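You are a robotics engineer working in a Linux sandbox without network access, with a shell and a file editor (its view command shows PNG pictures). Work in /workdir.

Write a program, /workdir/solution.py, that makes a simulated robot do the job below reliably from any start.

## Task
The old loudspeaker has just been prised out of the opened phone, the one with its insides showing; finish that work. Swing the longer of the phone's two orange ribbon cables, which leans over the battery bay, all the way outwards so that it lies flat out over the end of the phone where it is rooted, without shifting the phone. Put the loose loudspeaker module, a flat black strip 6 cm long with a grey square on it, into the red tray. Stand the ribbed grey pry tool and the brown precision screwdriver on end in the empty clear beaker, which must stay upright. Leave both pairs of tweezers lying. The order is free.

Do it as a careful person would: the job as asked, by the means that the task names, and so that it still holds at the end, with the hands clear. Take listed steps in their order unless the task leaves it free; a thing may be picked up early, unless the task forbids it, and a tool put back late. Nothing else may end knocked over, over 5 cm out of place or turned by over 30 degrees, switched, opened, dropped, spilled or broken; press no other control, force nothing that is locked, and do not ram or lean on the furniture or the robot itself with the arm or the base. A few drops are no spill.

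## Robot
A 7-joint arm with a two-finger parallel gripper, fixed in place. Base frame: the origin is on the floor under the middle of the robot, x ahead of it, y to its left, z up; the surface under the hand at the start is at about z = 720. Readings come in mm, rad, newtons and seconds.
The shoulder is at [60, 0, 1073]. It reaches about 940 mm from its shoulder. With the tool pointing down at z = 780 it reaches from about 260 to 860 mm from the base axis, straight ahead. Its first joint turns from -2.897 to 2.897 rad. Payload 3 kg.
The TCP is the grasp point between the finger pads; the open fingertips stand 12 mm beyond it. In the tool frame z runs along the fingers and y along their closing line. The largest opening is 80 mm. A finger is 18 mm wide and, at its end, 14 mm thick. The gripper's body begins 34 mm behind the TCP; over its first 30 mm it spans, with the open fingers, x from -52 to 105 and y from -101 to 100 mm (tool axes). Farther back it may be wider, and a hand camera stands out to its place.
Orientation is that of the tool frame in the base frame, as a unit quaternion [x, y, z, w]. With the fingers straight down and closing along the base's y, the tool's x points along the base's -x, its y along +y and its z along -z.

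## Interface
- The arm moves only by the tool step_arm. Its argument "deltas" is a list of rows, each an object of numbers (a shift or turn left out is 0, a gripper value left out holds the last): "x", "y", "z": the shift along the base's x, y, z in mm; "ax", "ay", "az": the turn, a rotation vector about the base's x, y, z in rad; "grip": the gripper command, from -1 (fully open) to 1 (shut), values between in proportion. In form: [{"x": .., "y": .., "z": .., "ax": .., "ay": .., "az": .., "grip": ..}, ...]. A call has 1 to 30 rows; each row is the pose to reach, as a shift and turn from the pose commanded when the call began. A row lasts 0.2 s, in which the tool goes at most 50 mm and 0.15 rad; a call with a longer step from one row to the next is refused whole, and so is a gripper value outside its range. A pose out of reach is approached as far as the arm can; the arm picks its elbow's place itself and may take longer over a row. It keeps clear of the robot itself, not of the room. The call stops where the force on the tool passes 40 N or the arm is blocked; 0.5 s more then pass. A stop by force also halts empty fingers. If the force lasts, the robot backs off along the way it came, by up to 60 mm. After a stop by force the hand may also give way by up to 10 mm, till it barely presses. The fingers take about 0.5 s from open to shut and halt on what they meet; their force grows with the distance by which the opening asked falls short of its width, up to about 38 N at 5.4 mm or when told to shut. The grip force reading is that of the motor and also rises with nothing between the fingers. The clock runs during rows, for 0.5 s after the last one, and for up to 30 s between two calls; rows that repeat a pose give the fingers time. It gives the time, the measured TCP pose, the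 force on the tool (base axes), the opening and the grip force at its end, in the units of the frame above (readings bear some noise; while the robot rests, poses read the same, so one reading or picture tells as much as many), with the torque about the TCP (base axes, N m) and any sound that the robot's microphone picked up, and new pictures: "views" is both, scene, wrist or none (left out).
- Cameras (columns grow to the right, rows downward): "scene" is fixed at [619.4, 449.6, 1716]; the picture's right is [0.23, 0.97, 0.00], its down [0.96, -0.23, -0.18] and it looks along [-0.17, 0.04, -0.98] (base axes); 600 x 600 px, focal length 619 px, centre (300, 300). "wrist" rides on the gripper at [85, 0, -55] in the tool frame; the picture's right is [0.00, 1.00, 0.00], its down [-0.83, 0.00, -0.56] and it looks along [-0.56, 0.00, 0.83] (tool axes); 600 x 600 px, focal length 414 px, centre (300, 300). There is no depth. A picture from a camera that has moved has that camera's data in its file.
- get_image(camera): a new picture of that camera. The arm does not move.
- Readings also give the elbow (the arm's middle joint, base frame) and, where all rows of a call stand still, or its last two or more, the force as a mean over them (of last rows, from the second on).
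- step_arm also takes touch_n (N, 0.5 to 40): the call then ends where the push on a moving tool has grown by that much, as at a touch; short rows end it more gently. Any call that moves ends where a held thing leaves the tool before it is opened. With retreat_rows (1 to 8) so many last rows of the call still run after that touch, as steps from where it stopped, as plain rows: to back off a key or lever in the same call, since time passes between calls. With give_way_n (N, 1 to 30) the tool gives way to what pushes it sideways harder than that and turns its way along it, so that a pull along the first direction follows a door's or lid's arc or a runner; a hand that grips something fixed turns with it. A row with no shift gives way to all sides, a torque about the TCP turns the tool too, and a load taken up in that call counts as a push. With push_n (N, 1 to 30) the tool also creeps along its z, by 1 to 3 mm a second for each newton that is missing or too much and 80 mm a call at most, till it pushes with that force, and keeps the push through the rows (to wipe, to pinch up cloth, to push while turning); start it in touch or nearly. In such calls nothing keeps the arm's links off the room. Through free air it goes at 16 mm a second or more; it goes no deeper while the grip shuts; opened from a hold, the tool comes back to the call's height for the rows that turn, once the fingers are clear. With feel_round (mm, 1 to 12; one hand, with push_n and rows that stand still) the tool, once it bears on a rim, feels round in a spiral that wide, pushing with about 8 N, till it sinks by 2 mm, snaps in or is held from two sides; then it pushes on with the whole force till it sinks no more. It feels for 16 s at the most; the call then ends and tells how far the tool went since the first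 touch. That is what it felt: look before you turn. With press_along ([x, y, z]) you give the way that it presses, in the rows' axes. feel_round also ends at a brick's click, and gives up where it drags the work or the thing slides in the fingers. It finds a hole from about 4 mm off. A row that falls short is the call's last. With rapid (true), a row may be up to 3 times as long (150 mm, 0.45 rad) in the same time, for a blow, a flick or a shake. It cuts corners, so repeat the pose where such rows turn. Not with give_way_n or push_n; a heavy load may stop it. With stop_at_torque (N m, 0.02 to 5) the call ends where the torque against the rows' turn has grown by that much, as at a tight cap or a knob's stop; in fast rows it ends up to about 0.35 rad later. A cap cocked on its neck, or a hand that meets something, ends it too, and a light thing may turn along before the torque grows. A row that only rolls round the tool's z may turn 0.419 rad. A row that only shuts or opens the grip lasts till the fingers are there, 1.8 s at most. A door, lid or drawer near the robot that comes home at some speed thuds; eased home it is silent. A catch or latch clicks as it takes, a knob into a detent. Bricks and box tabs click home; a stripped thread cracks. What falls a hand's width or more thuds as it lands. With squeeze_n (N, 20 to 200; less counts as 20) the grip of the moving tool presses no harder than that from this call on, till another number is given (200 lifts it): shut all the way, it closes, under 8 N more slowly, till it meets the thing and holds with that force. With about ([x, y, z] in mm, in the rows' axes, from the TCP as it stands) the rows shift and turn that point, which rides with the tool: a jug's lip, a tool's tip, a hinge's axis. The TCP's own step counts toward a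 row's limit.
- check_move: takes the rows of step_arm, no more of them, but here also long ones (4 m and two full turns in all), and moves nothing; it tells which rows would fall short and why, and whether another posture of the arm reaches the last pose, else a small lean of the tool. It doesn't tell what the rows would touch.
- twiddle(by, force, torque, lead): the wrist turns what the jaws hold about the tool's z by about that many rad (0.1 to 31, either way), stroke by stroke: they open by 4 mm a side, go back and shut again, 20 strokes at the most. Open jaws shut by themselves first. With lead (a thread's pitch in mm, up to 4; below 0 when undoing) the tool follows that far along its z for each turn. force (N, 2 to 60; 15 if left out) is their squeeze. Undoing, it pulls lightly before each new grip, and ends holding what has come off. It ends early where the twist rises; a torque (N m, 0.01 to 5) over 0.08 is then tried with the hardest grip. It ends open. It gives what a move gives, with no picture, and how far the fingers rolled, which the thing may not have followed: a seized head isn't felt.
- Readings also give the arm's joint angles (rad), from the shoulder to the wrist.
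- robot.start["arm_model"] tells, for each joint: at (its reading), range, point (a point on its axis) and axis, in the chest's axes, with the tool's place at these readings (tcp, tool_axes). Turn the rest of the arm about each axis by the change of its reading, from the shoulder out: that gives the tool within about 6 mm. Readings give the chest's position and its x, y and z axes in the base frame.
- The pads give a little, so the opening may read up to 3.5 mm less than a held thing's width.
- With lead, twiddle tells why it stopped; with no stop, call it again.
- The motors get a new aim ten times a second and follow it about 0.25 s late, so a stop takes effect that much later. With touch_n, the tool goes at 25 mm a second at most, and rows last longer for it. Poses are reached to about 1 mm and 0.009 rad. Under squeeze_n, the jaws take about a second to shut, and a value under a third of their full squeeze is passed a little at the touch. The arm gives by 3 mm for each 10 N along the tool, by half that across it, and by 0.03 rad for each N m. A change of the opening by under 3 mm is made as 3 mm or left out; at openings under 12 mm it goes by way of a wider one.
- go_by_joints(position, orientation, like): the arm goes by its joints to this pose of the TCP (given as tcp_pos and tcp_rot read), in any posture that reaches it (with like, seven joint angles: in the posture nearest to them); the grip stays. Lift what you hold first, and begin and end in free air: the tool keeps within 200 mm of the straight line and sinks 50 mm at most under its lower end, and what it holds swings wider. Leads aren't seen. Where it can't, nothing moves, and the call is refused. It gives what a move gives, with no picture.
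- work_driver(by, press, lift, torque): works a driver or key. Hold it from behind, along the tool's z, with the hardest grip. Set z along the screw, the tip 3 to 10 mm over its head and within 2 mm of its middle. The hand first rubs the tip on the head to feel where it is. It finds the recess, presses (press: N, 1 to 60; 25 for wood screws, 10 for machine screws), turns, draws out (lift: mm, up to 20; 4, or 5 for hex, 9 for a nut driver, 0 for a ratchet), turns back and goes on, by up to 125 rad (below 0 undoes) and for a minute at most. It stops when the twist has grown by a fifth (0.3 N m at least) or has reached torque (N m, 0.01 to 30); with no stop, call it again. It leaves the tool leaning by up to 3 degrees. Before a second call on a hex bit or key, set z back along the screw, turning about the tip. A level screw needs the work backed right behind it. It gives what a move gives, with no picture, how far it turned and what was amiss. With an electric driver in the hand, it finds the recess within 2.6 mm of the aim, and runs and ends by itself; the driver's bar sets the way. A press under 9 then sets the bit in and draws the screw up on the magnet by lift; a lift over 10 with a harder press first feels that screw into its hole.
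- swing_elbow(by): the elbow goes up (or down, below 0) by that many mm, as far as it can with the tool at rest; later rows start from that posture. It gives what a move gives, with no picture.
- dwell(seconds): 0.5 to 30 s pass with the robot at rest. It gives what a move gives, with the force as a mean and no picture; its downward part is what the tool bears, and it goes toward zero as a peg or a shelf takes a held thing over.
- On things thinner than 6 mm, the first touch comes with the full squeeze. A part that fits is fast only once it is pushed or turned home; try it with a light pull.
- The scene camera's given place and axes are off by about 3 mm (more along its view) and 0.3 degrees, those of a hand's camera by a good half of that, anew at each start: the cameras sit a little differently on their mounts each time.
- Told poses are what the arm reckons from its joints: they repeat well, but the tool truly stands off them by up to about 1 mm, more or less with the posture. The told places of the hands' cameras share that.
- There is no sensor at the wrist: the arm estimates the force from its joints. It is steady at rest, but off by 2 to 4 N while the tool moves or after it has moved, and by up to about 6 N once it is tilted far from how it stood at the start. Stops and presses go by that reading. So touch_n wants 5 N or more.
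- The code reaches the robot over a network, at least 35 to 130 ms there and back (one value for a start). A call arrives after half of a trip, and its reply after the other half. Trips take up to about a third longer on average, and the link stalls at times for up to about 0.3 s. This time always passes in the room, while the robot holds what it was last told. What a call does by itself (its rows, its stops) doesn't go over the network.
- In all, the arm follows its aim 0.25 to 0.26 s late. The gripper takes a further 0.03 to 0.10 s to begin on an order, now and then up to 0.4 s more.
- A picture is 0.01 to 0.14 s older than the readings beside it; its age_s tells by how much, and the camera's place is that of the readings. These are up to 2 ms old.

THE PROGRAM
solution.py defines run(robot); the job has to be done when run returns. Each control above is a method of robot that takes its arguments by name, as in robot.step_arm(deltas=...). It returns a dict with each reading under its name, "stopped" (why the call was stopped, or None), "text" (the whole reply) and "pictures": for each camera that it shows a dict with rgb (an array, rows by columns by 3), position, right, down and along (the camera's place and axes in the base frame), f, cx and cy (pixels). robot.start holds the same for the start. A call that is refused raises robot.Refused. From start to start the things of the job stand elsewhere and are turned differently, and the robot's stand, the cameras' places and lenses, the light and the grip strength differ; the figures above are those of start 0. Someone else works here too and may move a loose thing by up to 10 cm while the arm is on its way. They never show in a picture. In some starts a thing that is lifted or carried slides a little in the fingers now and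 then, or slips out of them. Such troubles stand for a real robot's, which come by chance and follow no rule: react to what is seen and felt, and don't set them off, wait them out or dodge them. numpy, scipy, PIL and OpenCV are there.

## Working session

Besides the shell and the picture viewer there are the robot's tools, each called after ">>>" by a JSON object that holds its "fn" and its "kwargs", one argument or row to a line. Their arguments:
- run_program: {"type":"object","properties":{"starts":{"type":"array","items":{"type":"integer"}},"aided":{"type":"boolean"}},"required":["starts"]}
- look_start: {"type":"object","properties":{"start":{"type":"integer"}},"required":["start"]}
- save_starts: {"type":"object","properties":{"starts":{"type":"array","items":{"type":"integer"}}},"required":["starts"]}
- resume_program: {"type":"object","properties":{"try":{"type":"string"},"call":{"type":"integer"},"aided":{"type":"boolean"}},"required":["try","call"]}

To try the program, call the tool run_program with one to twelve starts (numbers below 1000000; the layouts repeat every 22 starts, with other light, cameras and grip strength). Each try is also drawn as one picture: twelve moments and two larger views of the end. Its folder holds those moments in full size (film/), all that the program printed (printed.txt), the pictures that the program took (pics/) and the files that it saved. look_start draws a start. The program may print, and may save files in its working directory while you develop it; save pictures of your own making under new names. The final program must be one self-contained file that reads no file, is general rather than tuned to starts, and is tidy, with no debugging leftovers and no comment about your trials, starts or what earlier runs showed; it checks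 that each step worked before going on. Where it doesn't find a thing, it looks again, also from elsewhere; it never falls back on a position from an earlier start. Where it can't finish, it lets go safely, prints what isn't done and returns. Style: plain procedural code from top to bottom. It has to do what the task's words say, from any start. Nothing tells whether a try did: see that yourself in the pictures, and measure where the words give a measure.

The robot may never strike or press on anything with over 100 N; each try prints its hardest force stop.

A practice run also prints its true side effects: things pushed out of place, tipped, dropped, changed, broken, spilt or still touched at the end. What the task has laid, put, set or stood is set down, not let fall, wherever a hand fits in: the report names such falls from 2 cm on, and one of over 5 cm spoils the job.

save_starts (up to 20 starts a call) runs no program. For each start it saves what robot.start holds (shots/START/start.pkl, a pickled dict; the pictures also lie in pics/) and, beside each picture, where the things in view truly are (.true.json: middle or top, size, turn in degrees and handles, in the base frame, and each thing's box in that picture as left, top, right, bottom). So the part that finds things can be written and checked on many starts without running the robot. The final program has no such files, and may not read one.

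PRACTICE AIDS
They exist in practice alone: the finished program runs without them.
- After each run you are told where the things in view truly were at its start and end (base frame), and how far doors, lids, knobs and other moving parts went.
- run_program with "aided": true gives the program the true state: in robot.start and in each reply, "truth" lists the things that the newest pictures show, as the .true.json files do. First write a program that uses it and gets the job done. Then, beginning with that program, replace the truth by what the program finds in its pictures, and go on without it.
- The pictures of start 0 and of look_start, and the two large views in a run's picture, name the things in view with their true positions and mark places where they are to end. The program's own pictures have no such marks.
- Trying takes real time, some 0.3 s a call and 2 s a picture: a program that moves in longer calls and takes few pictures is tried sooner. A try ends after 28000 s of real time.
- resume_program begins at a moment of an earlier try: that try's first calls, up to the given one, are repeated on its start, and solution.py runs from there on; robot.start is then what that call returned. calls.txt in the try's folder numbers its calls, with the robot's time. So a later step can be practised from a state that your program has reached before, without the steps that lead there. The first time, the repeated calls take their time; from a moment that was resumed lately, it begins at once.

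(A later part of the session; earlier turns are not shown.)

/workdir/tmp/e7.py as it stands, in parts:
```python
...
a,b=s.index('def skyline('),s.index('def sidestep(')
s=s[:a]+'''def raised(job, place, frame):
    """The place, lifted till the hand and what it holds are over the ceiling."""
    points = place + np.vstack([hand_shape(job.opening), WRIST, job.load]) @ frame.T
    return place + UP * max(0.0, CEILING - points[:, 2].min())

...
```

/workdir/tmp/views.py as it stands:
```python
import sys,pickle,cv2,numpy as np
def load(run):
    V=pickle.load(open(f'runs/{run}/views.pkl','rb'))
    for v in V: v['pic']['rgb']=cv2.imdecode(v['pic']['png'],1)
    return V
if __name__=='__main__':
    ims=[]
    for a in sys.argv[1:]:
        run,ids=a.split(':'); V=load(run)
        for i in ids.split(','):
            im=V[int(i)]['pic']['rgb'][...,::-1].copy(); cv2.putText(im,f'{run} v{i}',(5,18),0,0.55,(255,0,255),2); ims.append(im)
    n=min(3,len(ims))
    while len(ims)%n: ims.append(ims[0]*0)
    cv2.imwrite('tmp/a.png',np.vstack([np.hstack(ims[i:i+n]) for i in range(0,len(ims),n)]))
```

>>> {"fn": "run_program", "kwargs": {
  "starts": [110,111,114,116,117,119,120,125],
  "aided": true
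}}

```text
start 110: the program ran to its end; ended at 929 s after 366 calls; force stops 7, the hardest at 49 N; side effects: screw tipped; screw tipped; screw tipped; screw tipped; steel door was changed; drawer picks was changed; picture: runs/049_start110/film.png
truly, at the start (base frame, mm): wide orange flat cable middle [421.0, 450.0, 734.0], turned to 158.0 degrees (shut 0.0, open 180.0); old loudspeaker module middle [537.0, 500.0, 722.0], turned -90.0 degrees; red job tray middle [635.0, 330.0, 745.0], turned -90.0 degrees; ribbed pry tool middle [401.0, 685.0, 724.0], turned 171.0 degrees; clear water beaker middle [624.0, 571.0, 778.0], turned -81.0 degrees; precision screwdriver middle [439.0, 644.0, 726.0], turned -37.0 degrees; brackets drawer middle [599.0, 117.0, 788.0], slid to 0.0 (shut 0.0, open 105.0); old phone battery pull tab middle [487.0, 306.0, 722.0], turned to -9.0 degrees (shut -9.0, open 180.0); old phone battery middle [458.0, 334.0, 722.0], turned -136.0 degrees; small parts cabinet middle [595.0, 30.0, 798.0], turned 90.0 degrees; scrap drawer middle [599.0, 117.0, 737.0], slid to 0.0 (shut 0.0, open 105.0); old phone battery lead middle [480.0, 385.0, 723.0], turned to -0.1 degrees (shut -10.0, open 170.0); wide cable middle middle [423.0, 478.0, 747.0], turned to -7.1 degrees (shut -25.0, open 1.0); wide cable plug middle [424.0, 503.0, 764.0], turned to -11.0 degrees (shut -25.0, open 1.0); front camera module middle [480.0, 456.0, 722.0], turned -57.0 degrees; short brown flat cable middle [371.0, 456.0, 723.0], turned to -0.0 degrees (shut 0.0, open 100.0)
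truly, at the end (base frame, mm): old loudspeaker module middle [635.0, 331.0, 726.0], turned -90.0 degrees; red job tray middle [636.0, 330.0, 745.0], turned -90.0 degrees; ribbed pry tool middle [639.0, 584.0, 799.0], turned -108.0 degrees; clear water beaker middle [624.0, 571.0, 778.0], turned -81.0 degrees; precision screwdriver middle [626.0, 582.0, 776.0], turned 76.0 degrees; swivel cap middle [631.0, 599.0, 832.0], turned to -34.2 degrees (shut 0.0, open 360.0); white pry card middle [519.0, 613.0, 720.0], turned -90.0 degrees; blue flux box middle [561.0, 694.0, 750.0], turned -46.0 degrees; small steel bracket middle [492.0, 520.0, 720.0], turned -90.0 degrees; solder paste box middle [529.0, 713.0, 738.0], turned -115.0 degrees; front camera module middle [480.0, 456.0, 722.0], turned -57.0 degrees; sim eject pin middle [467.0, 656.0, 720.0], turned -90.0 degrees; wipes box middle [602.0, 755.0, 761.0], turned -47.0 degrees; clear parts tub middle [560.0, 748.0, 750.0], turned -46.0 degrees; navy tin lid middle [499.0, 733.0, 736.0], turned -90.0 degrees; black port tester middle [602.0, 755.0, 736.0], turned -44.0 degrees
truly, parts that move: wide orange flat cable turns from 0 (shut) to 180 (open) degrees: 158 at the start, 1 to 158 on the way, 1 at the end; brackets drawer slides from 0 (shut) to 105 (open) mm: 0 at the start, 0 to 0.1 on the way, 0 at the end; old phone battery pull tab turns from -9 (shut) to 180 (open) degrees: -9 at the start, -9 to -9 on the way, -9 at the end; scrap drawer slides from 0 (shut) to 105 (open) mm: 0 at the start, 0 to 0.6 on the way, 0.6 at the end; old phone battery lead turns from -10 (shut) to 170 (open) degrees: -0.1 at the start, -0.1 to -0.1 on the way, -0.1 at the end; wide cable middle turns from -25 (shut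) to 1 (open) degrees: -7.1 at the start, -25 to -1.2 on the way, -1.2 at the end; wide cable plug turns from -25 (shut) to 1 (open) degrees: -11 at the start, -25 to -7.5 on the way, -7.5 at the end; short brown flat cable turns from 0 (shut) to 100 (open) degrees: -0 at the start, -0 to -0 on the way, -0 at the end
stand_tool: it slipped out of the fingers
check_tool: the screwdriver does not stand in the beaker
stand_tool: it found no way there; nothing moved
check_tool: the hand did not get to its place
stand_tool: the hand did not get to its place
check_tool: the screwdriver does not stand in the beaker
stand_tool: the screwdriver does not show where it was
check_tool: the screwdriver does not stand in the beaker
stand_tool: the screwdriver has shifted
check_tool: the screwdriver does not stand in the beaker
stand_tool: it slipped out of the fingers
check_tool: the pry tool does not stand in the beaker
stand_tool: the fingers did not close on the pry tool
check_tool: the pry tool does not stand in the beaker
All done.

start 111: the program ran to its end; ended at 354 s after 139 calls; force stops 0; side effects: none; picture: runs/049_start111/film.png
truly, at the start (base frame, mm): wide orange flat cable middle [545.0, 20.0, 734.0], turned to 158.0 degrees (shut 0.0, open 180.0); old loudspeaker module middle [663.0, -26.0, 722.0], turned -135.0 degrees; red job tray middle [590.0, -219.0, 745.0], turned -47.0 degrees; ribbed pry tool middle [697.0, 201.0, 724.0], turned 126.0 degrees; clear water beaker middle [762.0, -10.0, 778.0], turned -85.0 degrees; precision screwdriver middle [694.0, 145.0, 726.0], turned -82.0 degrees; wide cable plug middle [585.0, 56.0, 764.0], turned to -11.0 degrees (shut -25.0, open 1.0); wide cable middle middle [566.0,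 39.0, 747.0], turned to -7.1 degrees (shut -25.0, open 1.0); short brown flat cable middle [514.0, 60.0, 723.0], turned to -0.0 degrees (shut 0.0, open 100.0); old phone battery lead middle [541.0, -67.0, 723.0], turned to -0.1 degrees (shut -10.0, open 170.0); opened phone middle [551.0, 62.0, 724.0], turned -137.0 degrees; old phone battery middle [489.0, -88.0, 722.0], turned 179.0 degrees; front camera module middle [591.0, -17.0, 722.0], turned -102.0 degrees; old phone battery pull tab middle [490.0, -127.0, 722.0], turned to -9.0 degrees (shut -9.0, open 180.0); small steel bracket middle [645.0, 20.0, 720.0], turned -135.0 degrees; swivel cap middle [703.0, 87.0, 728.0], turned to 0.0 degrees (shut 0.0, open 360.0)
truly, at the end (base frame, mm): wide orange flat cable middle [525.0, -6.0, 727.0], turned to -0.0 degrees (shut 0.0, open 180.0); old loudspeaker module middle [607.0, -238.0, 726.0], turned -138.0 degrees; red job tray middle [590.0, -219.0, 745.0], turned -47.0 degrees; ribbed pry tool middle [770.0, -24.0, 798.0], turned 131.0 degrees; clear water beaker middle [762.0, -10.0, 778.0], turned -85.0 degrees; precision screwdriver middle [776.0, -8.0, 777.0], turned -3.0 degrees; swivel cap middle [790.0, -9.0, 833.0], turned to 18.4 degrees (shut 0.0, open 360.0); white pry card middle [730.0, 66.0, 720.0], turned -135.0 degrees; blue flux box middle [826.0, 90.0, 749.0], turned -87.0 degrees; small steel bracket middle [645.0, 20.0, 720.0], turned -135.0 degrees; solder paste box middle [814.0, 126.0, 738.0], turned -156.0 degrees; sim eject pin middle [723.0, 134.0, 720.0], turned -135.0 degrees; front camera module middle [591.0, -17.0, 722.0], turned -102.0 degrees; navy tin lid middle [804.0, 161.0, 736.0], turned -131.0 degrees; wipes box middle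 [896.0, 110.0, 761.0], turned -88.0 degrees; clear parts tub middle [860.0, 132.0, 750.0], turned -87.0 degrees
truly, parts that move: wide orange flat cable turns from 0 (shut) to 180 (open) degrees: 158 at the start, -0 to 158 on the way, -0 at the end; wide cable plug turns from -25 (shut) to 1 (open) degrees: -11 at the start, -25 to -4.1 on the way, -4.1 at the end; wide cable middle turns from -25 (shut) to 1 (open) degrees: -7.1 at the start, -25 to -1 on the way, -1 at the end; short brown flat cable turns from 0 (shut) to 100 (open) degrees: -0 at the start, -0 to -0 on the way, -0 at the end; old phone battery lead turns from -10 (shut) to 170 (open) degrees: -0.1 at the start, -0.1 to -0.1 on the way, -0.1 at the end; old phone battery pull tab turns from -9 (shut) to 180 (open) degrees: -9 at the start, -9 to -9 on the way, -9 at the end; swivel cap turns from 0 (shut) to 360 (open) degrees: 0 at the start, -3.4 to 18.4 on the way, 18.4 at the end; fine tweezer leaf turns from 0 (shut) to 8 (open) degrees: 8.2 at the start, 8.2 to 8.2 on the way, 8.2 at the end
All done.

start 114: the program ran to its end; ended at 629 s after 240 calls; force stops 0; side effects: none; picture: runs/049_start114/film.png
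truly, at the start (base frame, mm): wide orange flat cable middle [421.0, 400.0, 734.0], turned to 158.0 degrees (shut 0.0, open 180.0); old loudspeaker module middle [537.0, 450.0, 722.0], turned -90.0 degrees; red job tray middle [661.0, 235.0, 745.0], turned 95.0 degrees; ribbed pry tool middle [401.0, 635.0, 724.0], turned 171.0 degrees; clear water beaker middle [627.0, 497.0, 778.0], turned -66.0 degrees; precision screwdriver middle [438.0, 594.0, 726.0], turned -37.0 degrees; wide cable plug middle [424.0, 454.0, 764.0], turned to -11.0 degrees (shut -25.0, open 1.0); wide cable middle middle [423.0, 428.0, 747.0], turned to -7.1 degrees (shut -25.0, open 1.0); short brown flat cable middle [371.0, 406.0, 723.0], turned to -0.0 degrees (shut 0.0, open 100.0); opened phone middle [396.0, 433.0, 724.0], turned -92.0 degrees; front camera module middle [480.0, 406.0, 722.0], turned -57.0 degrees; old phone battery lead middle [480.0, 335.0, 723.0], turned to -0.1 degrees (shut -10.0, open 170.0); small steel bracket middle [492.0, 470.0, 720.0], turned -90.0 degrees; old phone battery middle [458.0, 284.0, 722.0], turned -136.0 degrees; fine tweezer leaf middle [385.0, 568.0, 724.0], turned to 8.2 degrees (shut 0.0, open 8.0); fine tweezers middle [393.0, 575.0, 724.0], turned 1.0 degrees
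truly, at the end (base frame, mm): wide orange flat cable middle [425.0, 366.0, 727.0], turned to -0.0 degrees (shut 0.0, open 180.0); old loudspeaker module middle [663.0, 236.0, 726.0], turned -146.0 degrees; red job tray middle [661.0, 235.0, 745.0], turned 94.0 degrees; ribbed pry tool middle [621.0, 493.0, 794.0], turned 26.0 degrees; clear water beaker middle [627.0, 497.0, 778.0], turned -66.0 degrees; precision screwdriver middle [631.0, 487.0, 776.0], turned -64.0 degrees; swivel cap middle [639.0, 471.0, 832.0], turned to 4.0 degrees (shut 0.0, open 360.0); small steel bracket middle [492.0, 470.0, 720.0], turned -90.0 degrees; white pry card middle [519.0, 563.0, 720.0], turned -90.0 degrees; blue flux box middle [561.0, 644.0, 750.0], turned -46.0 degrees; front camera module middle [480.0, 406.0, 722.0], turned -57.0 degrees; solder paste box middle [528.0, 664.0, 738.0], turned -115.0 degrees; sim eject pin middle [467.0, 606.0, 720.0], turned -90.0 degrees; wipes box middle [602.0, 705.0, 761.0], turned -47.0 degrees; old phone battery lead middle [480.0, 335.0, 723.0], turned to -0.1 degrees (shut -10.0, open 170.0); clear parts tub middle [560.0, 698.0, 750.0], turned -46.0 degrees
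truly, parts that move: wide orange flat cable turns from 0 (shut) to 180 (open) degrees: 158 at the start, -0 to 158 on the way, -0 at the end; wide cable plug turns from -25 (shut) to 1 (open) degrees: -11 at the start, -25 to 1 on the way, 1 at the end; wide cable middle turns from -25 (shut) to 1 (open) degrees: -7.1 at the start, -25 to -3.3 on the way, -3.3 at the end; short brown flat cable turns from 0 (shut) to 100 (open) degrees: -0 at the start, -0 to -0 on the way, -0 at the end; old phone battery lead turns from -10 (shut) to 170 (open) degrees: -0.1 at the start, -0.1 to -0.1 on the way, -0.1 at the end; fine tweezer leaf turns from 0 (shut) to 8 (open) degrees: 8.2 at the start, 8.2 to 8.2 on the way, 8.2 at the end; old phone battery pull tab turns from -9 (shut) to 180 (open) degrees: -9 at the start, -9 to -9 on the way, -9 at the end; swivel cap turns from 0 (shut) to 360 (open) degrees: 0 at the start, -3.1 to 8.2 on the way, 4 at the end
stow_speaker: it slipped out of the fingers
check_speaker: the loudspeaker is not in the tray
stand_tool: it slipped out of the fingers
check_tool: the pry tool does not stand in the beaker
stand_tool: it slipped out of the fingers
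check_tool: the pry tool does not stand in the beaker
All done.

start 116: the program ran to its end; ended at 361 s after 143 calls; force stops 0; side effects: none; picture: runs/049_start116/film.png
truly, at the start (base frame, mm): wide orange flat cable middle [471.0, 450.0, 734.0], turned to 158.0 degrees (shut 0.0, open 180.0); old loudspeaker module middle [587.0, 500.0, 722.0], turned -90.0 degrees; red job tray middle [685.0, 330.0, 745.0], turned -90.0 degrees; ribbed pry tool middle [451.0, 685.0, 724.0], turned 171.0 degrees; clear water beaker middle [665.0, 582.0, 778.0], turned -103.0 degrees; precision screwdriver middle [488.0, 644.0, 726.0], turned -37.0 degrees; wide cable plug middle [474.0, 504.0, 764.0], turned to -11.0 degrees (shut -25.0, open 1.0); wide cable middle middle [473.0, 478.0, 747.0], turned to -7.1 degrees (shut -25.0, open 1.0); short brown flat cable middle [421.0, 456.0, 723.0], turned to -0.0 degrees (shut 0.0, open 100.0); opened phone middle [446.0, 483.0, 724.0], turned -92.0 degrees; old phone battery middle [508.0, 334.0, 722.0], turned -136.0 degrees; old phone battery lead middle [530.0, 385.0, 723.0], turned to -0.1 degrees (shut -10.0, open 170.0); front camera module middle [530.0, 456.0, 722.0], turned -57.0 degrees; old phone battery pull tab middle [536.0, 306.0, 722.0], turned to -9.0 degrees (shut -9.0, open 180.0); small steel bracket middle [542.0, 520.0, 720.0], turned -90.0 degrees; fine tweezer leaf middle [435.0, 618.0, 724.0], turned to 8.2 degrees (shut 0.0, open 8.0)
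truly, at the end (base frame, mm): wide orange flat cable middle [476.0, 416.0, 727.0], turned to 1.7 degrees (shut 0.0, open 180.0); old loudspeaker module middle [707.0, 302.0, 726.0], turned -147.0 degrees; red job tray middle [685.0, 330.0, 745.0], turned -90.0 degrees; ribbed pry tool middle [701.0, 537.0, 793.0], turned -121.0 degrees; clear water beaker middle [692.0, 535.0, 778.0], turned -102.0 degrees; precision screwdriver middle [696.0, 547.0, 777.0], turned 71.0 degrees; swivel cap middle [701.0, 561.0, 833.0], turned to -8.3 degrees (shut 0.0, open 360.0); small steel bracket middle [542.0, 520.0, 720.0], turned -90.0 degrees; white pry card middle [569.0, 613.0, 720.0], turned -90.0 degrees; blue flux box middle [611.0, 694.0, 750.0], turned -46.0 degrees; front camera module middle [530.0, 456.0, 722.0], turned -57.0 degrees; solder paste box middle [578.0, 714.0, 738.0], turned -115.0 degrees; sim eject pin middle [517.0, 656.0, 720.0], turned -90.0 degrees; wipes box middle [652.0, 755.0, 761.0], turned -47.0 degrees; teal phone middle [835.0, 490.0, 724.0], turned -94.0 degrees; old phone battery lead middle [530.0, 385.0, 723.0], turned to -0.1 degrees (shut -10.0, open 170.0)
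truly, parts that move: wide orange flat cable turns from 0 (shut) to 180 (open) degrees: 158 at the start, 1.7 to 158 on the way, 1.7 at the end; wide cable plug turns from -25 (shut) to 1 (open) degrees: -11 at the start, -25 to -9.5 on the way, -9.5 at the end; wide cable middle turns from -25 (shut) to 1 (open) degrees: -7.1 at the start, -25 to -1.2 on the way, -1.2 at the end; short brown flat cable turns from 0 (shut) to 100 (open) degrees: -0 at the start, -0 to -0 on the way, -0 at the end; old phone battery lead turns from -10 (shut) to 170 (open) degrees: -0.1 at the start, -0.1 to -0.1 on the way, -0.1 at the end; old phone battery pull tab turns from -9 (shut) to 180 (open) degrees: -9 at the start, -9 to -9 on the way, -9 at the end; fine tweezer leaf turns from 0 (shut) to 8 (open) degrees: 8.2 at the start, 8.2 to 8.2 on the way, 8.2 at the end; ports drawer slides from 0 (shut) to 105 (open) mm: 0 at the start, 0 to 0 on the way, 0 at the end
All done.

start 117: the program ran to its end; ended at 651 s after 247 calls; force stops 1, the hardest at 40 N; side effects: none; picture: runs/049_start117/film.png
truly, at the start (base frame, mm): wide orange flat cable middle [371.0, 400.0, 734.0], turned to 158.0 degrees (shut 0.0, open 180.0); old loudspeaker module middle [487.0, 450.0, 722.0], turned -90.0 degrees; red job tray middle [782.0, 188.0, 745.0], turned 93.0 degrees; ribbed pry tool middle [351.0, 635.0, 724.0], turned 171.0 degrees; clear water beaker middle [585.0, 491.0, 778.0], turned 61.0 degrees; precision screwdriver middle [389.0, 594.0, 726.0], turned -37.0 degrees; wide cable plug middle [374.0, 453.0, 764.0], turned to -11.0 degrees (shut -25.0, open 1.0); wide cable middle middle [373.0, 428.0, 747.0], turned to -7.1 degrees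 (shut -25.0, open 1.0); short brown flat cable middle [321.0, 406.0, 723.0], turned to -0.0 degrees (shut 0.0, open 100.0); opened phone middle [346.0, 433.0, 724.0], turned -92.0 degrees
truly, at the end (base frame, mm): wide orange flat cable middle [376.0, 366.0, 727.0], turned to 0.5 degrees (shut 0.0, open 180.0); old loudspeaker module middle [780.0, 213.0, 726.0], turned -177.0 degrees; red job tray middle [782.0, 188.0, 745.0], turned 93.0 degrees; ribbed pry tool middle [606.0, 503.0, 801.0], turned -112.0 degrees; clear water beaker middle [585.0, 491.0, 778.0], turned 61.0 degrees; precision screwdriver middle [589.0, 501.0, 776.0], turned 57.0 degrees; swivel cap middle [599.0, 517.0, 831.0], turned to 0.4 degrees (shut 0.0, open 360.0); small steel bracket middle [442.0, 470.0, 720.0], turned -90.0 degrees; white pry card middle [469.0, 563.0, 720.0], turned -90.0 degrees; front camera module middle [430.0, 406.0, 722.0], turned -57.0 degrees; blue flux box middle [511.0, 644.0, 750.0], turned -46.0 degrees; teal phone middle [735.0, 440.0, 724.0], turned -94.0 degrees; solder paste box middle [479.0, 663.0, 738.0], turned -115.0 degrees; sim eject pin middle [417.0, 606.0, 720.0], turned -90.0 degrees; red phone middle [735.0, 550.0, 724.0], turned -82.0 degrees; opened phone middle [346.0, 434.0, 724.0], turned -92.0 degrees
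truly, parts that move: wide orange flat cable turns from 0 (shut) to 180 (open) degrees: 158 at the start, 0.5 to 158 on the way, 0.5 at the end; wide cable plug turns from -25 (shut) to 1 (open) degrees: -11 at the start, -24.9 to 1 on the way, 1 at the end; wide cable middle turns from -25 (shut) to 1 (open) degrees: -7.1 at the start, -25 to -4.5 on the way, -4.5 at the end; short brown flat cable turns from 0 (shut) to 100 (open) degrees: -0 at the start, -0 to -0 on the way, -0 at the end; old phone battery pull tab turns from -9 (shut) to 180 (open) degrees: -9 at the start, -9 to -9 on the way, -9 at the end; ports drawer slides from 0 (shut) to 105 (open) mm: 0 at the start, 0 to 0 on the way, 0 at the end; old phone battery lead turns from -10 (shut) to 170 (open) degrees: -0.1 at the start, -0.1 to -0.1 on the way, -0.1 at the end; brackets drawer slides from 0 (shut) to 105 (open) mm: 0 at the start, 0 to 0 on the way, 0 at the end
stow_speaker: it slipped out of the fingers
check_speaker: the loudspeaker is not in the tray
stow_speaker: it slipped out of the fingers
check_speaker: the loudspeaker is not in the tray
stand_tool: it slipped out of the fingers
check_tool: the screwdriver does not stand in the beaker
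stand_tool: it slipped out of the fingers
check_tool: the pry tool does not stand in the beaker
stand_tool: it slipped out of the fingers
check_tool: the pry tool does not stand in the beaker
All done.

start 119: the program ran to its end; ended at 890 s after 343 calls; force stops 0; side effects: none; picture: runs/049_start119/film.png
truly, at the start (base frame, mm): wide orange flat cable middle [545.0, 91.0, 734.0], turned to 158.0 degrees (shut 0.0, open 180.0); old loudspeaker module middle [663.0, 45.0, 722.0], turned -135.0 degrees; red job tray middle [702.0, -323.0, 745.0], turned -117.0 degrees; ribbed pry tool middle [697.0, 272.0, 724.0], turned 126.0 degrees; clear water beaker middle [769.0, 60.0, 778.0], turned -24.0 degrees; precision screwdriver middle [694.0, 216.0, 726.0], turned -82.0 degrees; old phone battery middle [489.0, -17.0, 722.0], turned 179.0 degrees; wide cable plug middle [585.0, 127.0, 764.0], turned to -11.0 degrees (shut -25.0, open 1.0); wide cable middle middle [566.0, 110.0, 747.0], turned to -7.1 degrees (shut -25.0, open 1.0); old phone battery pull tab middle [490.0, -57.0, 722.0], turned to -9.0 degrees (shut -9.0, open 180.0); short brown flat cable middle [514.0, 131.0, 723.0], turned to -0.0 degrees (shut 0.0, open 100.0); old phone battery lead middle [541.0, 4.0, 723.0], turned to -0.1 degrees (shut -10.0, open 170.0); ports drawer middle [436.0, -270.0, 839.0], slid to 0.0 (shut 0.0, open 105.0); opened phone middle [551.0, 132.0, 724.0], turned -137.0 degrees; front camera module middle [591.0, 54.0, 722.0], turned -102.0 degrees
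truly, at the end (base frame, mm): wide orange flat cable middle [535.0, 76.0, 727.0], turned to -0.0 degrees (shut 0.0, open 180.0); old loudspeaker module middle [713.0, -301.0, 726.0], turned 153.0 degrees; red job tray middle [702.0, -323.0, 745.0], turned -117.0 degrees; ribbed pry tool middle [767.0, 65.0, 796.0], turned -154.0 degrees; clear water beaker middle [768.0, 60.0, 778.0], turned -24.0 degrees; precision screwdriver middle [772.0, 56.0, 770.0], turned 81.0 degrees; swivel cap middle [777.0, 87.0, 819.0], turned to 20.4 degrees (shut 0.0, open 360.0); white pry card middle [730.0, 137.0, 720.0], turned -135.0 degrees; small steel bracket middle [643.0, 84.0, 720.0], turned -134.0 degrees; blue flux box middle [817.0, 165.0, 750.0], turned -91.0 degrees; front camera module middle [591.0, 54.0, 722.0], turned -102.0 degrees; solder paste box middle [808.0, 202.0, 738.0], turned -160.0 degrees; sim eject pin middle [723.0, 204.0, 720.0], turned -135.0 degrees; wipes box middle [889.0, 179.0, 761.0], turned -92.0 degrees; clear parts tub middle [855.0, 204.0, 750.0], turned -91.0 degrees; navy tin lid middle [801.0, 236.0, 736.0], turned -135.0 degrees
truly, parts that move: wide orange flat cable turns from 0 (shut) to 180 (open) degrees: 158 at the start, -0 to 158 on the way, -0 at the end; wide cable plug turns from -25 (shut) to 1 (open) degrees: -11 at the start, -24.9 to 1 on the way, 1 at the end; wide cable middle turns from -25 (shut) to 1 (open) degrees: -7.1 at the start, -25 to -3.7 on the way, -3.7 at the end; old phone battery pull tab turns from -9 (shut) to 180 (open) degrees: -9 at the start, -9 to -9 on the way, -9 at the end; short brown flat cable turns from 0 (shut) to 100 (open) degrees: -0 at the start, -0 to -0 on the way, -0 at the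 end; old phone battery lead turns from -10 (shut) to 170 (open) degrees: -0.1 at the start, -0.1 to -0.1 on the way, -0.1 at the end; ports drawer slides from 0 (shut) to 105 (open) mm: 0 at the start, 0 to 0 on the way, 0 at the end; brackets drawer slides from 0 (shut) to 105 (open) mm: 0 at the start, 0 to 0 on the way, 0 at the end
stow_speaker: it slipped out of the fingers
check_speaker: the loudspeaker is not in the tray
stow_speaker: it slipped out of the fingers
check_speaker: the loudspeaker is not in the tray
stand_tool: it slipped out of the fingers
check_tool: the screwdriver does not stand in the beaker
stand_tool: it slipped out of the fingers
check_tool: the screwdriver does not stand in the beaker
stand_tool: it slipped out of the fingers
check_tool: the pry tool does not stand in the beaker
stand_tool: it slipped out of the fingers
check_tool: the pry tool does not stand in the beaker
All done.

start 120: the program ran to its end; ended at 631 s after 233 calls; force stops 0; side effects: none; picture: runs/049_start120/film.png
truly, at the start (base frame, mm): wide orange flat cable middle [371.0, 400.0, 734.0], turned to 158.0 degrees (shut 0.0, open 180.0); old loudspeaker module middle [487.0, 450.0, 722.0], turned -90.0 degrees; red job tray middle [763.0, 138.0, 745.0], turned 168.0 degrees; ribbed pry tool middle [351.0, 635.0, 724.0], turned 171.0 degrees; clear water beaker middle [591.0, 541.0, 778.0], turned 86.0 degrees; precision screwdriver middle [388.0, 594.0, 726.0], turned -37.0 degrees; ports drawer middle [549.0, 67.0, 839.0], slid to 0.0 (shut 0.0, open 105.0); brackets drawer middle [549.0, 67.0, 788.0], slid to 0.0 (shut 0.0, open 105.0); cameras drawer middle [549.0, -20.0, 839.0], slid to 0.0 (shut 0.0, open 105.0);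 old phone battery pull tab middle [436.0, 256.0, 722.0], turned to -9.0 degrees (shut -9.0, open 180.0); old phone battery middle [408.0, 284.0, 722.0], turned -136.0 degrees; old phone battery lead middle [430.0, 335.0, 723.0], turned to -0.1 degrees (shut -10.0, open 170.0); wide cable plug middle [374.0, 454.0, 764.0], turned to -11.0 degrees (shut -25.0, open 1.0); wide cable middle middle [373.0, 428.0, 747.0], turned to -7.1 degrees (shut -25.0, open 1.0); front camera module middle [430.0, 406.0, 722.0], turned -57.0 degrees; small parts cabinet middle [545.0, -20.0, 798.0], turned 90.0 degrees
truly, at the end (base frame, mm): wide orange flat cable middle [379.0, 355.0, 727.0], turned to 0.9 degrees (shut 0.0, open 180.0); old loudspeaker module middle [739.0, 143.0, 726.0], turned -102.0 degrees; red job tray middle [764.0, 138.0, 745.0], turned 168.0 degrees; ribbed pry tool middle [613.0, 545.0, 800.0], turned 154.0 degrees; clear water beaker middle [591.0, 541.0, 778.0], turned 86.0 degrees; precision screwdriver middle [601.0, 536.0, 776.0], turned -23.0 degrees; swivel cap middle [617.0, 530.0, 832.0], turned to 60.5 degrees (shut 0.0, open 360.0); blue flux box middle [512.0, 644.0, 750.0], turned -46.0 degrees; white pry card middle [469.0, 563.0, 720.0], turned -90.0 degrees; small steel bracket middle [442.0, 470.0, 720.0], turned -90.0 degrees; wipes box middle [552.0, 706.0, 761.0], turned -47.0 degrees; solder paste box middle [479.0, 664.0, 738.0], turned -115.0 degrees; clear parts tub middle [511.0, 699.0, 750.0], turned -46.0 degrees; sim eject pin middle [417.0, 606.0, 720.0], turned -90.0 degrees; front camera module middle [430.0, 406.0, 722.0], turned -57.0 degrees; black port tester middle [552.0, 706.0, 736.0], turned -44.0 degrees
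truly, parts that move: wide orange flat cable turns from 0 (shut) to 180 (open) degrees: 158 at the start, 0.9 to 158 on the way, 0.9 at the end; ports drawer slides from 0 (shut) to 105 (open) mm: 0 at the start, 0 to 0 on the way, 0 at the end; brackets drawer slides from 0 (shut) to 105 (open) mm: 0 at the start, 0 to 0 on the way, 0 at the end; cameras drawer slides from 0 (shut) to 105 (open) mm: 0 at the start, 0 to 0 on the way, 0 at the end; old phone battery pull tab turns from -9 (shut) to 180 (open) degrees: -9 at the start, -9 to -9 on the way, -9 at the end; old phone battery lead turns from -10 (shut) to 170 (open) degrees: -0.1 at the start, -0.1 to -0.1 on the way, -0.1 at the end; wide cable plug turns from -25 (shut) to 1 (open) degrees: -11 at the start, -25 to 1 on the way, 0.9 at the end; wide cable middle turns from -25 (shut) to 1 (open) degrees: -7.1 at the start, -25 to -5.1 on the way, -5.1 at the end
stow_speaker: it slipped out of the fingers
check_speaker: the loudspeaker is not in the tray
stow_speaker: it slipped out of the fingers
check_speaker: the loudspeaker is not in the tray
stand_tool: it slipped out of the fingers
check_tool: the screwdriver does not stand in the beaker
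stand_tool: it slipped out of the fingers
check_tool: the pry tool does not stand in the beaker
stand_tool: it slipped out of the fingers
check_tool: the pry tool does not stand in the beaker
All done.

start 125: the program ran to its end; ended at 1839 s after 683 calls; force stops 0; side effects: none; picture: runs/049_start125/film.png
truly, at the start (base frame, mm): wide orange flat cable middle [545.0, 91.0, 734.0], turned to 158.0 degrees (shut 0.0, open 180.0); old loudspeaker module middle [663.0, 45.0, 722.0], turned -135.0 degrees; red job tray middle [612.0, -145.0, 745.0], turned -135.0 degrees; ribbed pry tool middle [697.0, 272.0, 724.0], turned 126.0 degrees; clear water beaker middle [925.0, 64.0, 778.0], turned 136.0 degrees; precision screwdriver middle [694.0, 216.0, 726.0], turned -82.0 degrees; wide cable plug middle [585.0, 127.0, 764.0], turned to -11.0 degrees (shut -25.0, open 1.0); wide cable middle middle [566.0, 110.0, 747.0], turned to -7.1 degrees (shut -25.0, open 1.0); short brown flat cable middle [514.0, 131.0, 723.0], turned to -0.0 degrees (shut 0.0, open 100.0); old phone battery middle [489.0, -17.0, 722.0], turned 179.0 degrees; opened phone middle [551.0, 132.0, 724.0], turned -137.0 degrees; old phone battery lead middle [541.0, 4.0, 723.0], turned to -0.1 degrees (shut -10.0, open 170.0); old phone battery pull tab middle [490.0, -57.0, 722.0], turned to -9.0 degrees (shut -9.0, open 180.0); front camera module middle [591.0, 54.0, 722.0], turned -102.0 degrees
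truly, at the end (base frame, mm): wide orange flat cable middle [525.0, 64.0, 727.0], turned to 0.3 degrees (shut 0.0, open 180.0); old loudspeaker module middle [612.0, -144.0, 726.0], turned -76.0 degrees; red job tray middle [612.0, -145.0, 745.0], turned -135.0 degrees; ribbed pry tool middle [949.0, 53.0, 801.0], turned 146.0 degrees; clear water beaker middle [930.0, 63.0, 778.0], turned 135.0 degrees; precision screwdriver middle [934.0, 71.0, 775.0], turned 47.0 degrees; swivel cap middle [948.0, 85.0, 830.0], turned to 5.0 degrees (shut 0.0, open 360.0); wipes box middle [889.0, 180.0, 761.0], turned -93.0 degrees; blue flux box middle [817.0, 167.0, 750.0], turned -92.0 degrees; black port tester middle [889.0, 180.0, 736.0], turned -90.0 degrees; stickers box middle [896.0, 226.0, 754.0], turned -91.0 degrees; clear parts tub middle [855.0, 205.0, 750.0], turned -92.0 degrees; solder paste box middle [808.0, 204.0, 738.0], turned -161.0 degrees; amber heat tape roll middle [844.0, 231.0, 740.0], turned -136.0 degrees; red phone middle [909.0, -60.0, 724.0], turned -127.0 degrees; black circuit board middle [1036.0, 46.0, 721.0], turned -143.0 degrees
truly, parts that move: wide orange flat cable turns from 0 (shut) to 180 (open) degrees: 158 at the start, 0.3 to 158 on the way, 0.3 at the end; wide cable plug turns from -25 (shut) to 1 (open) degrees: -11 at the start, -25 to -6.6 on the way, -6.6 at the end; wide cable middle turns from -25 (shut) to 1 (open) degrees: -7.1 at the start, -25 to -0.5 on the way, -0.5 at the end; short brown flat cable turns from 0 (shut) to 100 (open) degrees: -0 at the start, -0 to -0 on the way, -0 at the end; old phone battery lead turns from -10 (shut) to 170 (open) degrees: -0.1 at the start, -0.1 to -0.1 on the way, -0.1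 at the end; old phone battery pull tab turns from -9 (shut) to 180 (open) degrees: -9 at the start, -9 to -9 on the way, -9 at the end; ports drawer slides from 0 (shut) to 105 (open) mm: 0 at the start, 0 to 0 on the way, 0 at the end; brackets drawer slides from 0 (shut) to 105 (open) mm: 0 at the start, 0 to 0 on the way, 0 at the end
stow_speaker: the fingers did not close on the loudspeaker
check_speaker: the loudspeaker is not in the tray
stand_tool: it slipped out of the fingers
check_tool: the screwdriver does not stand in the beaker
stand_tool: it slipped out of the fingers
check_tool: the screwdriver does not stand in the beaker
stand_tool: the screwdriver is nowhere to be seen
check_tool: the screwdriver does not stand in the beaker
stand_tool: the screwdriver is nowhere to be seen
check_tool: the screwdriver does not stand in the beaker
stand_tool: the screwdriver is nowhere to be seen
check_tool: the screwdriver does not stand in the beaker
stand_tool: the screwdriver is nowhere to be seen
check_tool: the screwdriver does not stand in the beaker
stand_tool: it slipped out of the fingers
check_tool: the pry tool does not stand in the beaker
check_tool: the screwdriver does not stand in the beaker
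stand_tool: the screwdriver is nowhere to be seen
check_tool: the screwdriver does not stand in the beaker
stand_tool: the screwdriver does not show where it was
check_tool: the screwdriver does not stand in the beaker
stand_tool: the screwdriver is nowhere to be seen
check_tool: the screwdriver does not stand in the beaker
stand_tool: the screwdriver is nowhere to be seen
check_tool: the screwdriver does not stand in the beaker
stand_tool: the screwdriver is nowhere to be seen
check_tool: the screwdriver does not stand in the beaker
All done.
```

```bash
cd /workdir; grep -n -E "DROP|STOP|  ! |go_by|truth" runs/049_start110/log.txt | cut -c1-220 | head -40; echo; grep -E "STOP" runs/049_start117/log.txt -B4 | cut -c1-200
```

```text
10:   48     truth wide orange flat cable ([426.0, 416.0, 727.0], None, None, 1.1) None
30:  107     truth old loudspeaker module ([635.0, 331.0, 726.0], -90.0, 0, None) [724.0, 727.0]
47:  154   STOP stopped in row 6: the held thing left the tool; the commanded pose is now the measured one [357.7 549.5 770.3] 0.0 [0.0, -1.4, 1.1] [0.98, 0.68, 0.09, 1.98, -0.59, 0.37, -0.42]
48:  154   ! stand_tool it slipped out of the fingers
51:  161     truth precision screwdriver ([371.0, 587.0, 730.0], -64.0, 168, None) [720.0, 741.0]
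57:  175   ! check_tool the screwdriver does not stand in the beaker
75:  252   STOP stopped in row 24: the force on the tool passed its limit at 45 N (the readings are from after the stop); the commanded pose is now the measured one [-225.4 -191.8  969.4] 22.1 [-0.6, -3.2, 0.1] [-1.58, -
76:  253   STOP stopped in row 2: the force on the tool passed its limit at 40 N (the readings are from after the stop); the commanded pose is now the measured one [-223.3 -196.9  969.1] 22.1 [4.0, -1.1, 1.8] [-1.56, -0.
77:  253   go_by_joints [-1.6 -0.6 -1.   2.7 -0.6  1.1 -2.5] [-2.7 -0.6 -0.4  2.9 -0.2  1.1 -2.9] [-223.3 -196.9  969.1] [-194.9  -10.3  977.6]
79:  260   STOP stopped in row 3: the force on the tool passed its limit at 40 N (the readings are from after the stop); the commanded pose is now the measured one [-205.5  -46.6  949.1] 22.1 [4.6, 0.8, 0.0] [-2.41, -0.6
80:  261   go_by_joints [-2.4 -0.7 -0.6  2.8 -0.3  1.2 -2.7] [ 1.5  0.7 -0.   1.5 -0.1  0.6 -2.9] [-205.   -46.4  984.3] [147.8 766.9 944.1]
83:  265   STOP stopped in row 3: the force on the tool passed its limit at 48 N (the readings are from after the stop); the commanded pose is now the measured one [-214.3  -87.2 1022.3] 27.9 [0.4, -2.2, -0.1] [-2.32, -0
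84:  266   go_by_joints [-2.3 -0.8 -0.5  2.7 -0.3  1.4 -2.7] [ 0.8  0.7 -0.   1.5 -0.1  0.6 -2.9] [-214.2  -87.3 1057.3] [592.8 545.8 944.1]
85:  270   STOP the arm was blocked; the commanded pose is now the measured one [352.  129.4 941.9] 27.9 [2.4, -2.8, 3.0] [-0.68, 0.57, 0.48, 2.4, 0.8, 1.88, -2.28]
86:  271   STOP stopped in row 3: the arm was blocked; the commanded pose is now the measured one [365.6 151.4 939.8] 27.9 [1.4, -4.2, 1.9] [-0.63, 0.58, 0.53, 2.33, 0.78, 1.84, -2.34]
87:  272   STOP stopped in row 5: the arm was blocked (hand on something outside); the commanded pose is now the measured one [373.2 161.8 938.8] 27.9 [1.1, -4.6, 3.9] [-0.6, 0.58, 0.55, 2.3, 0.76, 1.82, -2.37]
88:  272   ! check_tool the hand did not get to its place
89:  282   go_by_joints [ 0.1 -0.9  0.7  2.7  0.6  1.2 -0.5] [ 0.9 -0.6 -0.   2.8 -0.   0.9 -0. ] [ 259.   262.6 1047. ] [ 259.5  262.8 1047.7]
106:  354   STOP stopped in row 25: the force on the tool passed its limit at 49 N (the readings are from after the stop); the commanded pose is now the measured one [-227.  -164.3  971.3] 27.9 [4.2, 9.0, -3.0] [-1.66, -
107:  355   go_by_joints [-1.6 -0.7 -0.9  2.6 -0.6  1.3 -2.4] [-2.7 -0.6 -0.4  2.9 -0.2  1.1 -2.9] [-227.  -192.  1010.5] [-194.9  -10.3  977.6]
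108:  356   STOP the force on the tool passed its limit at 40 N (the readings are from after the stop); the commanded pose is now the measured one [-225.8 -139.6 1003.1] 27.9 [0.6, -1.6, 0.3] [-1.84, -0.72, -0.77, 2.71, 
109:  357   STOP stopped in row 3: the force on the tool passed its limit at 48 N (the readings are from after the stop); the commanded pose is now the measured one [-219.  -115.3  994.3] 27.9 [1.4, -9.2, 3.7] [-1.91, -0
110:  360   ! stand_tool the hand did not get to its place
118:  393   ! check_tool the screwdriver does not stand in the beaker
129:  432   ! doubt the screwdriver does not show where it was
130:  432   ! confirm the screwdriver does not show where it was
131:  432   ! stand_tool the screwdriver does not show where it was
139:  454   ! check_tool the screwdriver does not stand in the beaker
157:  506   ! doubt the screwdriver has shifted
158:  506   ! stand_tool the screwdriver has shifted
166:  528   ! check_tool the screwdriver does not stand in the beaker
183:  587   DROP at [308.5 605.6 737.2] 10.5
185:  594     truth precision screwdriver ([312.0, 588.0, 726.0], -78.0, 179, None) [719.0, 734.0]
194:  636     truth precision screwdriver ([627.0, 574.0, 833.0], 61.0, 100, None) [778.0, 887.0]
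199:  648     truth precision screwdriver ([631.0, 581.0, 776.0], 59.0, 106, None) [722.0, 830.0]
216:  705   DROP at [309.7 521.2 762.9] 0.0
217:  705   ! stand_tool it slipped out of the fingers
220:  712     truth ribbed pry tool ([320.0, 553.0, 724.0], 107.0, 0, None) [720.0, 729.0]
226:  727   ! check_tool the pry tool does not stand in the beaker
241:  780   DROP at [311.8 427.1 733.5] 7.8

  560   search pry tool v52 scene 0.77 0.53 0.24 0.16 0.14 [266.1 556.4] 110 err [-0.   1.1]
  576   search pry tool v53 wrist 0.74 [265.6 556.1] 110 err [0.1 0.6]
  576   plan 0.5 [99.  99.  99.  99.   1.3] z [-20  54 -82] roll 0.00 [284.6 504.1 735. ] {'opening': 22.0, 'final': 1.0}
  588   confirm pry tool v54 0.78 [-0.7  0.9] -0.002 err [ 0.9 -0.3]
  594   STOP stopped in row 9: the force on the tool passed its limit at 40 N (the readings are from after the stop); the commanded pose is now the measured one [283.6 503.5 735.3] 22.1 [-0.5, 1.2, -0
```

View /workdir/runs/049_start110/film.png

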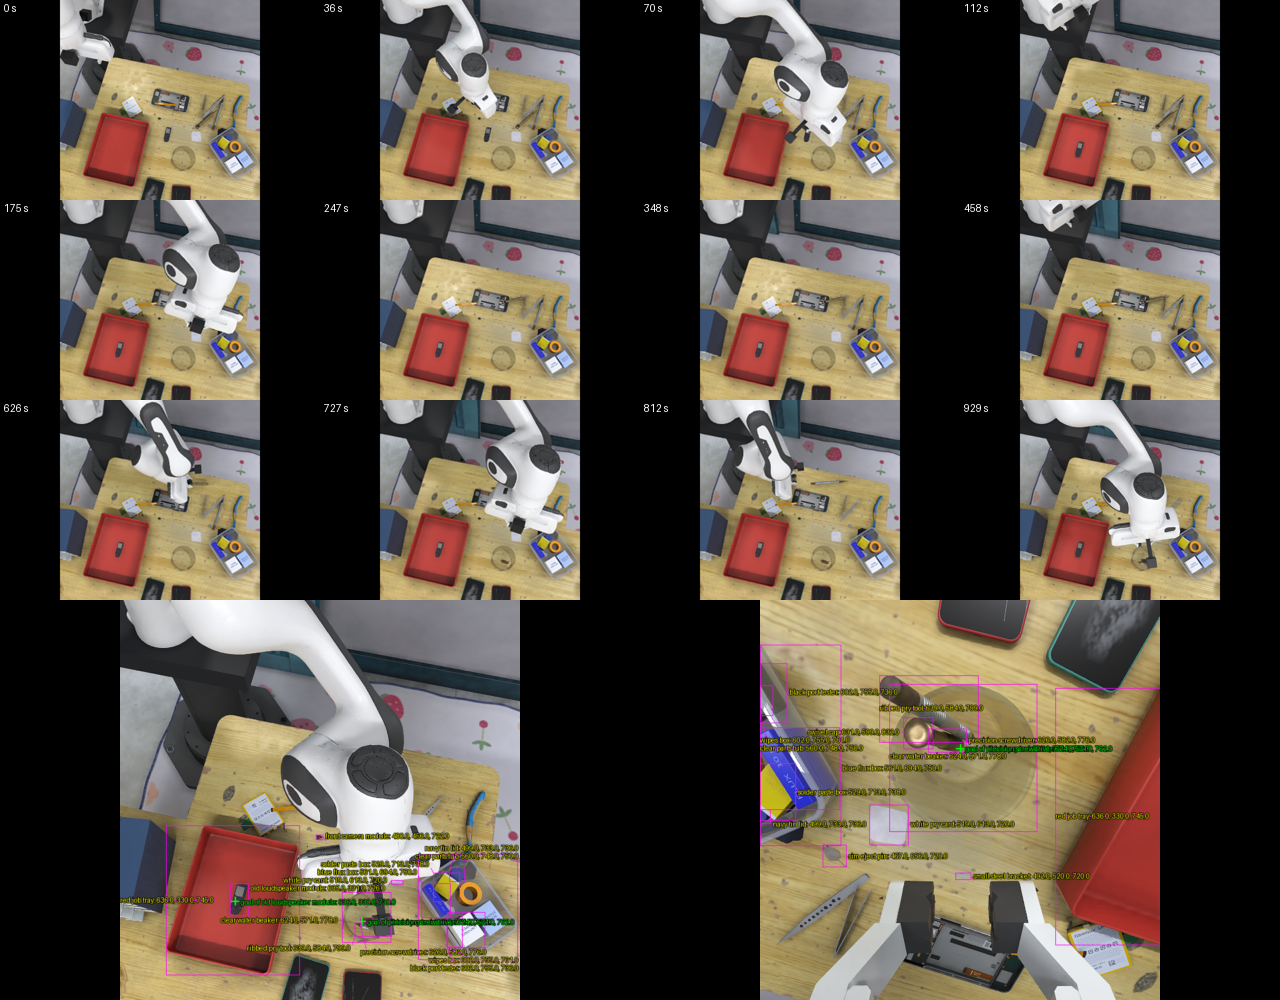

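```bash
cd /workdir; sed -n '58,82p' runs/049_start110/log.txt | cut -c1-150; echo; grep -n -E "DROP|truth precision|  ! stand" runs/049_start125/log.txt | cut -c1-150 | head -24; grep -n "search screwdriver" runs/049_start125/log.txt | sed -n '5,16p' | cut -c1-150
```

```text
  179   search red tray v18 scene 0.98 [637.5 330.3] 180 err [1.5 0.3]
  179   search beaker v18 scene 0.98 [624.4 571.2] 0 err [-0.4 -0.2]
  179   search opened phone v18 scene 0.78 [398.5 482.8] 268 
  179 survey done cpu 53
  179   search screwdriver v18 scene 0.31 0.28 0.26 0.18 0.18 [521.  664.6] 350 err [-131.5 -106.4]
  192   search screwdriver v19 wrist 0.06 [607.4 717. ] 312 err [ -56.3 -264.2]
  195   search screwdriver v20 wrist 0.10 [361.6 603.4] 111 err [-23.6  -3.4]
  199   search screwdriver v21 wrist 0.19 [363.8 598.6] 114 err [-18.5  -1.9]
  203   search screwdriver v22 wrist 0.05 [419.9 453.6] 94 err [132.2  36.6]
  206   search screwdriver v23 wrist 0.03 [465.4 242.6] 350 err [-149.5  318.9]
  210   search screwdriver v24 wrist 0.07 [356.2 470.9] 89 err [111.8 -15.3]
  215   search screwdriver v25 wrist 0.06 [637.9 188.9] 311 err [-470.4   60.7]
  220   search screwdriver v26 wrist 0.22 [365.7 593.7] 114 err [-13.3  -2.2]
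  225   search screwdriver v27 wrist 0.09 [673.1 349.8] 32 err [-129.4  356.9]
  229   search screwdriver v28 wrist 0.06 [399.6 186.4] 179 err [  34.2 -395.5]
  233   search screwdriver v29 wrist 0.06 [446.6 176.7] 35 err [170.1 375.7]
  239   search screwdriver v30 wrist 0.03 [829.6 407.6] 267 err [-153.3 -464.1]
  252   STOP stopped in row 24: the force on the tool passed its limit at 45 N (the readings are from after the stop); the commanded pose is now the m
  253   STOP stopped in row 2: the force on the tool passed its limit at 40 N (the readings are from after the stop); the commanded pose is now the me
  253   go_by_joints [-1.6 -0.6 -1.   2.7 -0.6  1.1 -2.5] [-2.7 -0.6 -0.4  2.9 -0.2  1.1 -2.9] [-223.3 -196.9  969.1] [-194.9  -10.3  977.6]
  256   search screwdriver v31 wrist 0.01 [-217.4 -142.8] 181 err [-597.4 -719.7]
  260   STOP stopped in row 3: the force on the tool passed its limit at 40 N (the readings are from after the stop); the commanded pose is now the me
  261   go_by_joints [-2.4 -0.7 -0.6  2.8 -0.3  1.2 -2.7] [ 1.5  0.7 -0.   1.5 -0.1  0.6 -2.9] [-205.   -46.4  984.3] [147.8 766.9 944.1]
  262   grip 28.1 -> 27.9 0.1 [-2.41, -0.71, -0.59, 2.83, -0.34, 1.24, -2.73]
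  264 free_hand done cpu 79

67:  215     truth precision screwdriver ([818.0, 64.0, 726.0], -127.0, 1, None) [719.0, 734.0]
76:  252   DROP at [885.3  48.1 955.7] 0.0
77:  252   ! stand_tool it slipped out of the fingers
80:  262     truth precision screwdriver ([857.0, 44.0, 726.0], -35.0, 93, None) [719.0, 734.0]
100:  320   DROP at [764.6  21.  788.2] 0.0
101:  320   ! stand_tool it slipped out of the fingers
104:  327     truth precision screwdriver ([823.0, 20.0, 729.0], -33.0, 90, None) [716.0, 741.0]
133:  439   ! stand_tool the screwdriver is nowhere to be seen
163:  557   ! stand_tool the screwdriver is nowhere to be seen
192:  668   ! stand_tool the screwdriver is nowhere to be seen
220:  781   ! stand_tool the screwdriver is nowhere to be seen
253:  909   DROP at [709.1   9.9 816.9] 0.0
254:  909   ! stand_tool it slipped out of the fingers
278:  996   DROP at [682.2 108.9 735.2] 7.6
330: 1176   ! stand_tool the screwdriver is nowhere to be seen
354: 1269   ! stand_tool the screwdriver does not show where it was
384: 1399   ! stand_tool the screwdriver is nowhere to be seen
413: 1529   ! stand_tool the screwdriver is nowhere to be seen
444: 1665   ! stand_tool the screwdriver is nowhere to be seen
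475: 1778     truth precision screwdriver ([705.0, 80.0, 726.0], -49.0, 92, None) [719.0, 734.0]
484: 1822     truth precision screwdriver ([929.0, 66.0, 830.0], 44.0, 90, None) [776.0, 885.0]
489: 1835     truth precision screwdriver ([934.0, 71.0, 775.0], 47.0, 92, None) [722.0, 829.0]
92:  292   search screwdriver v27 wrist 0.66 [859.8  40.7] 145 err [-0.8 -1.2]
115:  343   search screwdriver v34 scene 0.43 0.35 0.29 0.23 0.19 [873.1 232.4] 85 err [-218.3   27. ]
116:  356   search screwdriver v35 wrist 0.07 [849.3 265. ] 346 err [  38.1 -245.7]
117:  359   search screwdriver v36 wrist 0.08 [880.4 236.7] 86 err [-222.3   39.5]
118:  363   search screwdriver v37 wrist 0.08 [685.3 385.9] 116 err [-393.5   34.1]
119:  368   search screwdriver v38 wrist 0.05 [620.2  83. ] 51 err [  79.7 -202. ]
120:  372   search screwdriver v39 wrist 0.06 [776.2 179.2] 319 err [144.5 -89.1]
121:  375   search screwdriver v40 wrist 0.49 [829.4  15.8] 148 err [ 2.7 -0.1]
122:  379   search screwdriver v41 wrist 0.21 [826.5  17.6] 150 err [-0.7 -0. ]
123:  384   search screwdriver v42 wrist 0.05 [543.5  99.5] 47 err [ 135.5 -262.4]
124:  390   search screwdriver v43 wrist 0.07 [689.3 366.7] 125 err [-365.1   88.4]
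125:  397   search screwdriver v44 wrist 0.04 [ 594.3 -192.5] 273 err [-196.1  244.5]
```

```bash
cd /workdir; python3 tmp/views.py 049_start110:18,21,26,31 049_start125:34,40,41 ; python3 - <<'EOF'
import cv2
im=cv2.imread('/workdir/tmp/a.png'); cv2.imwrite('/workdir/tmp/a.png',cv2.resize(im,None,fx=0.8,fy=0.8,interpolation=cv2.INTER_AREA))
EOF
```

```text
(no output)
```

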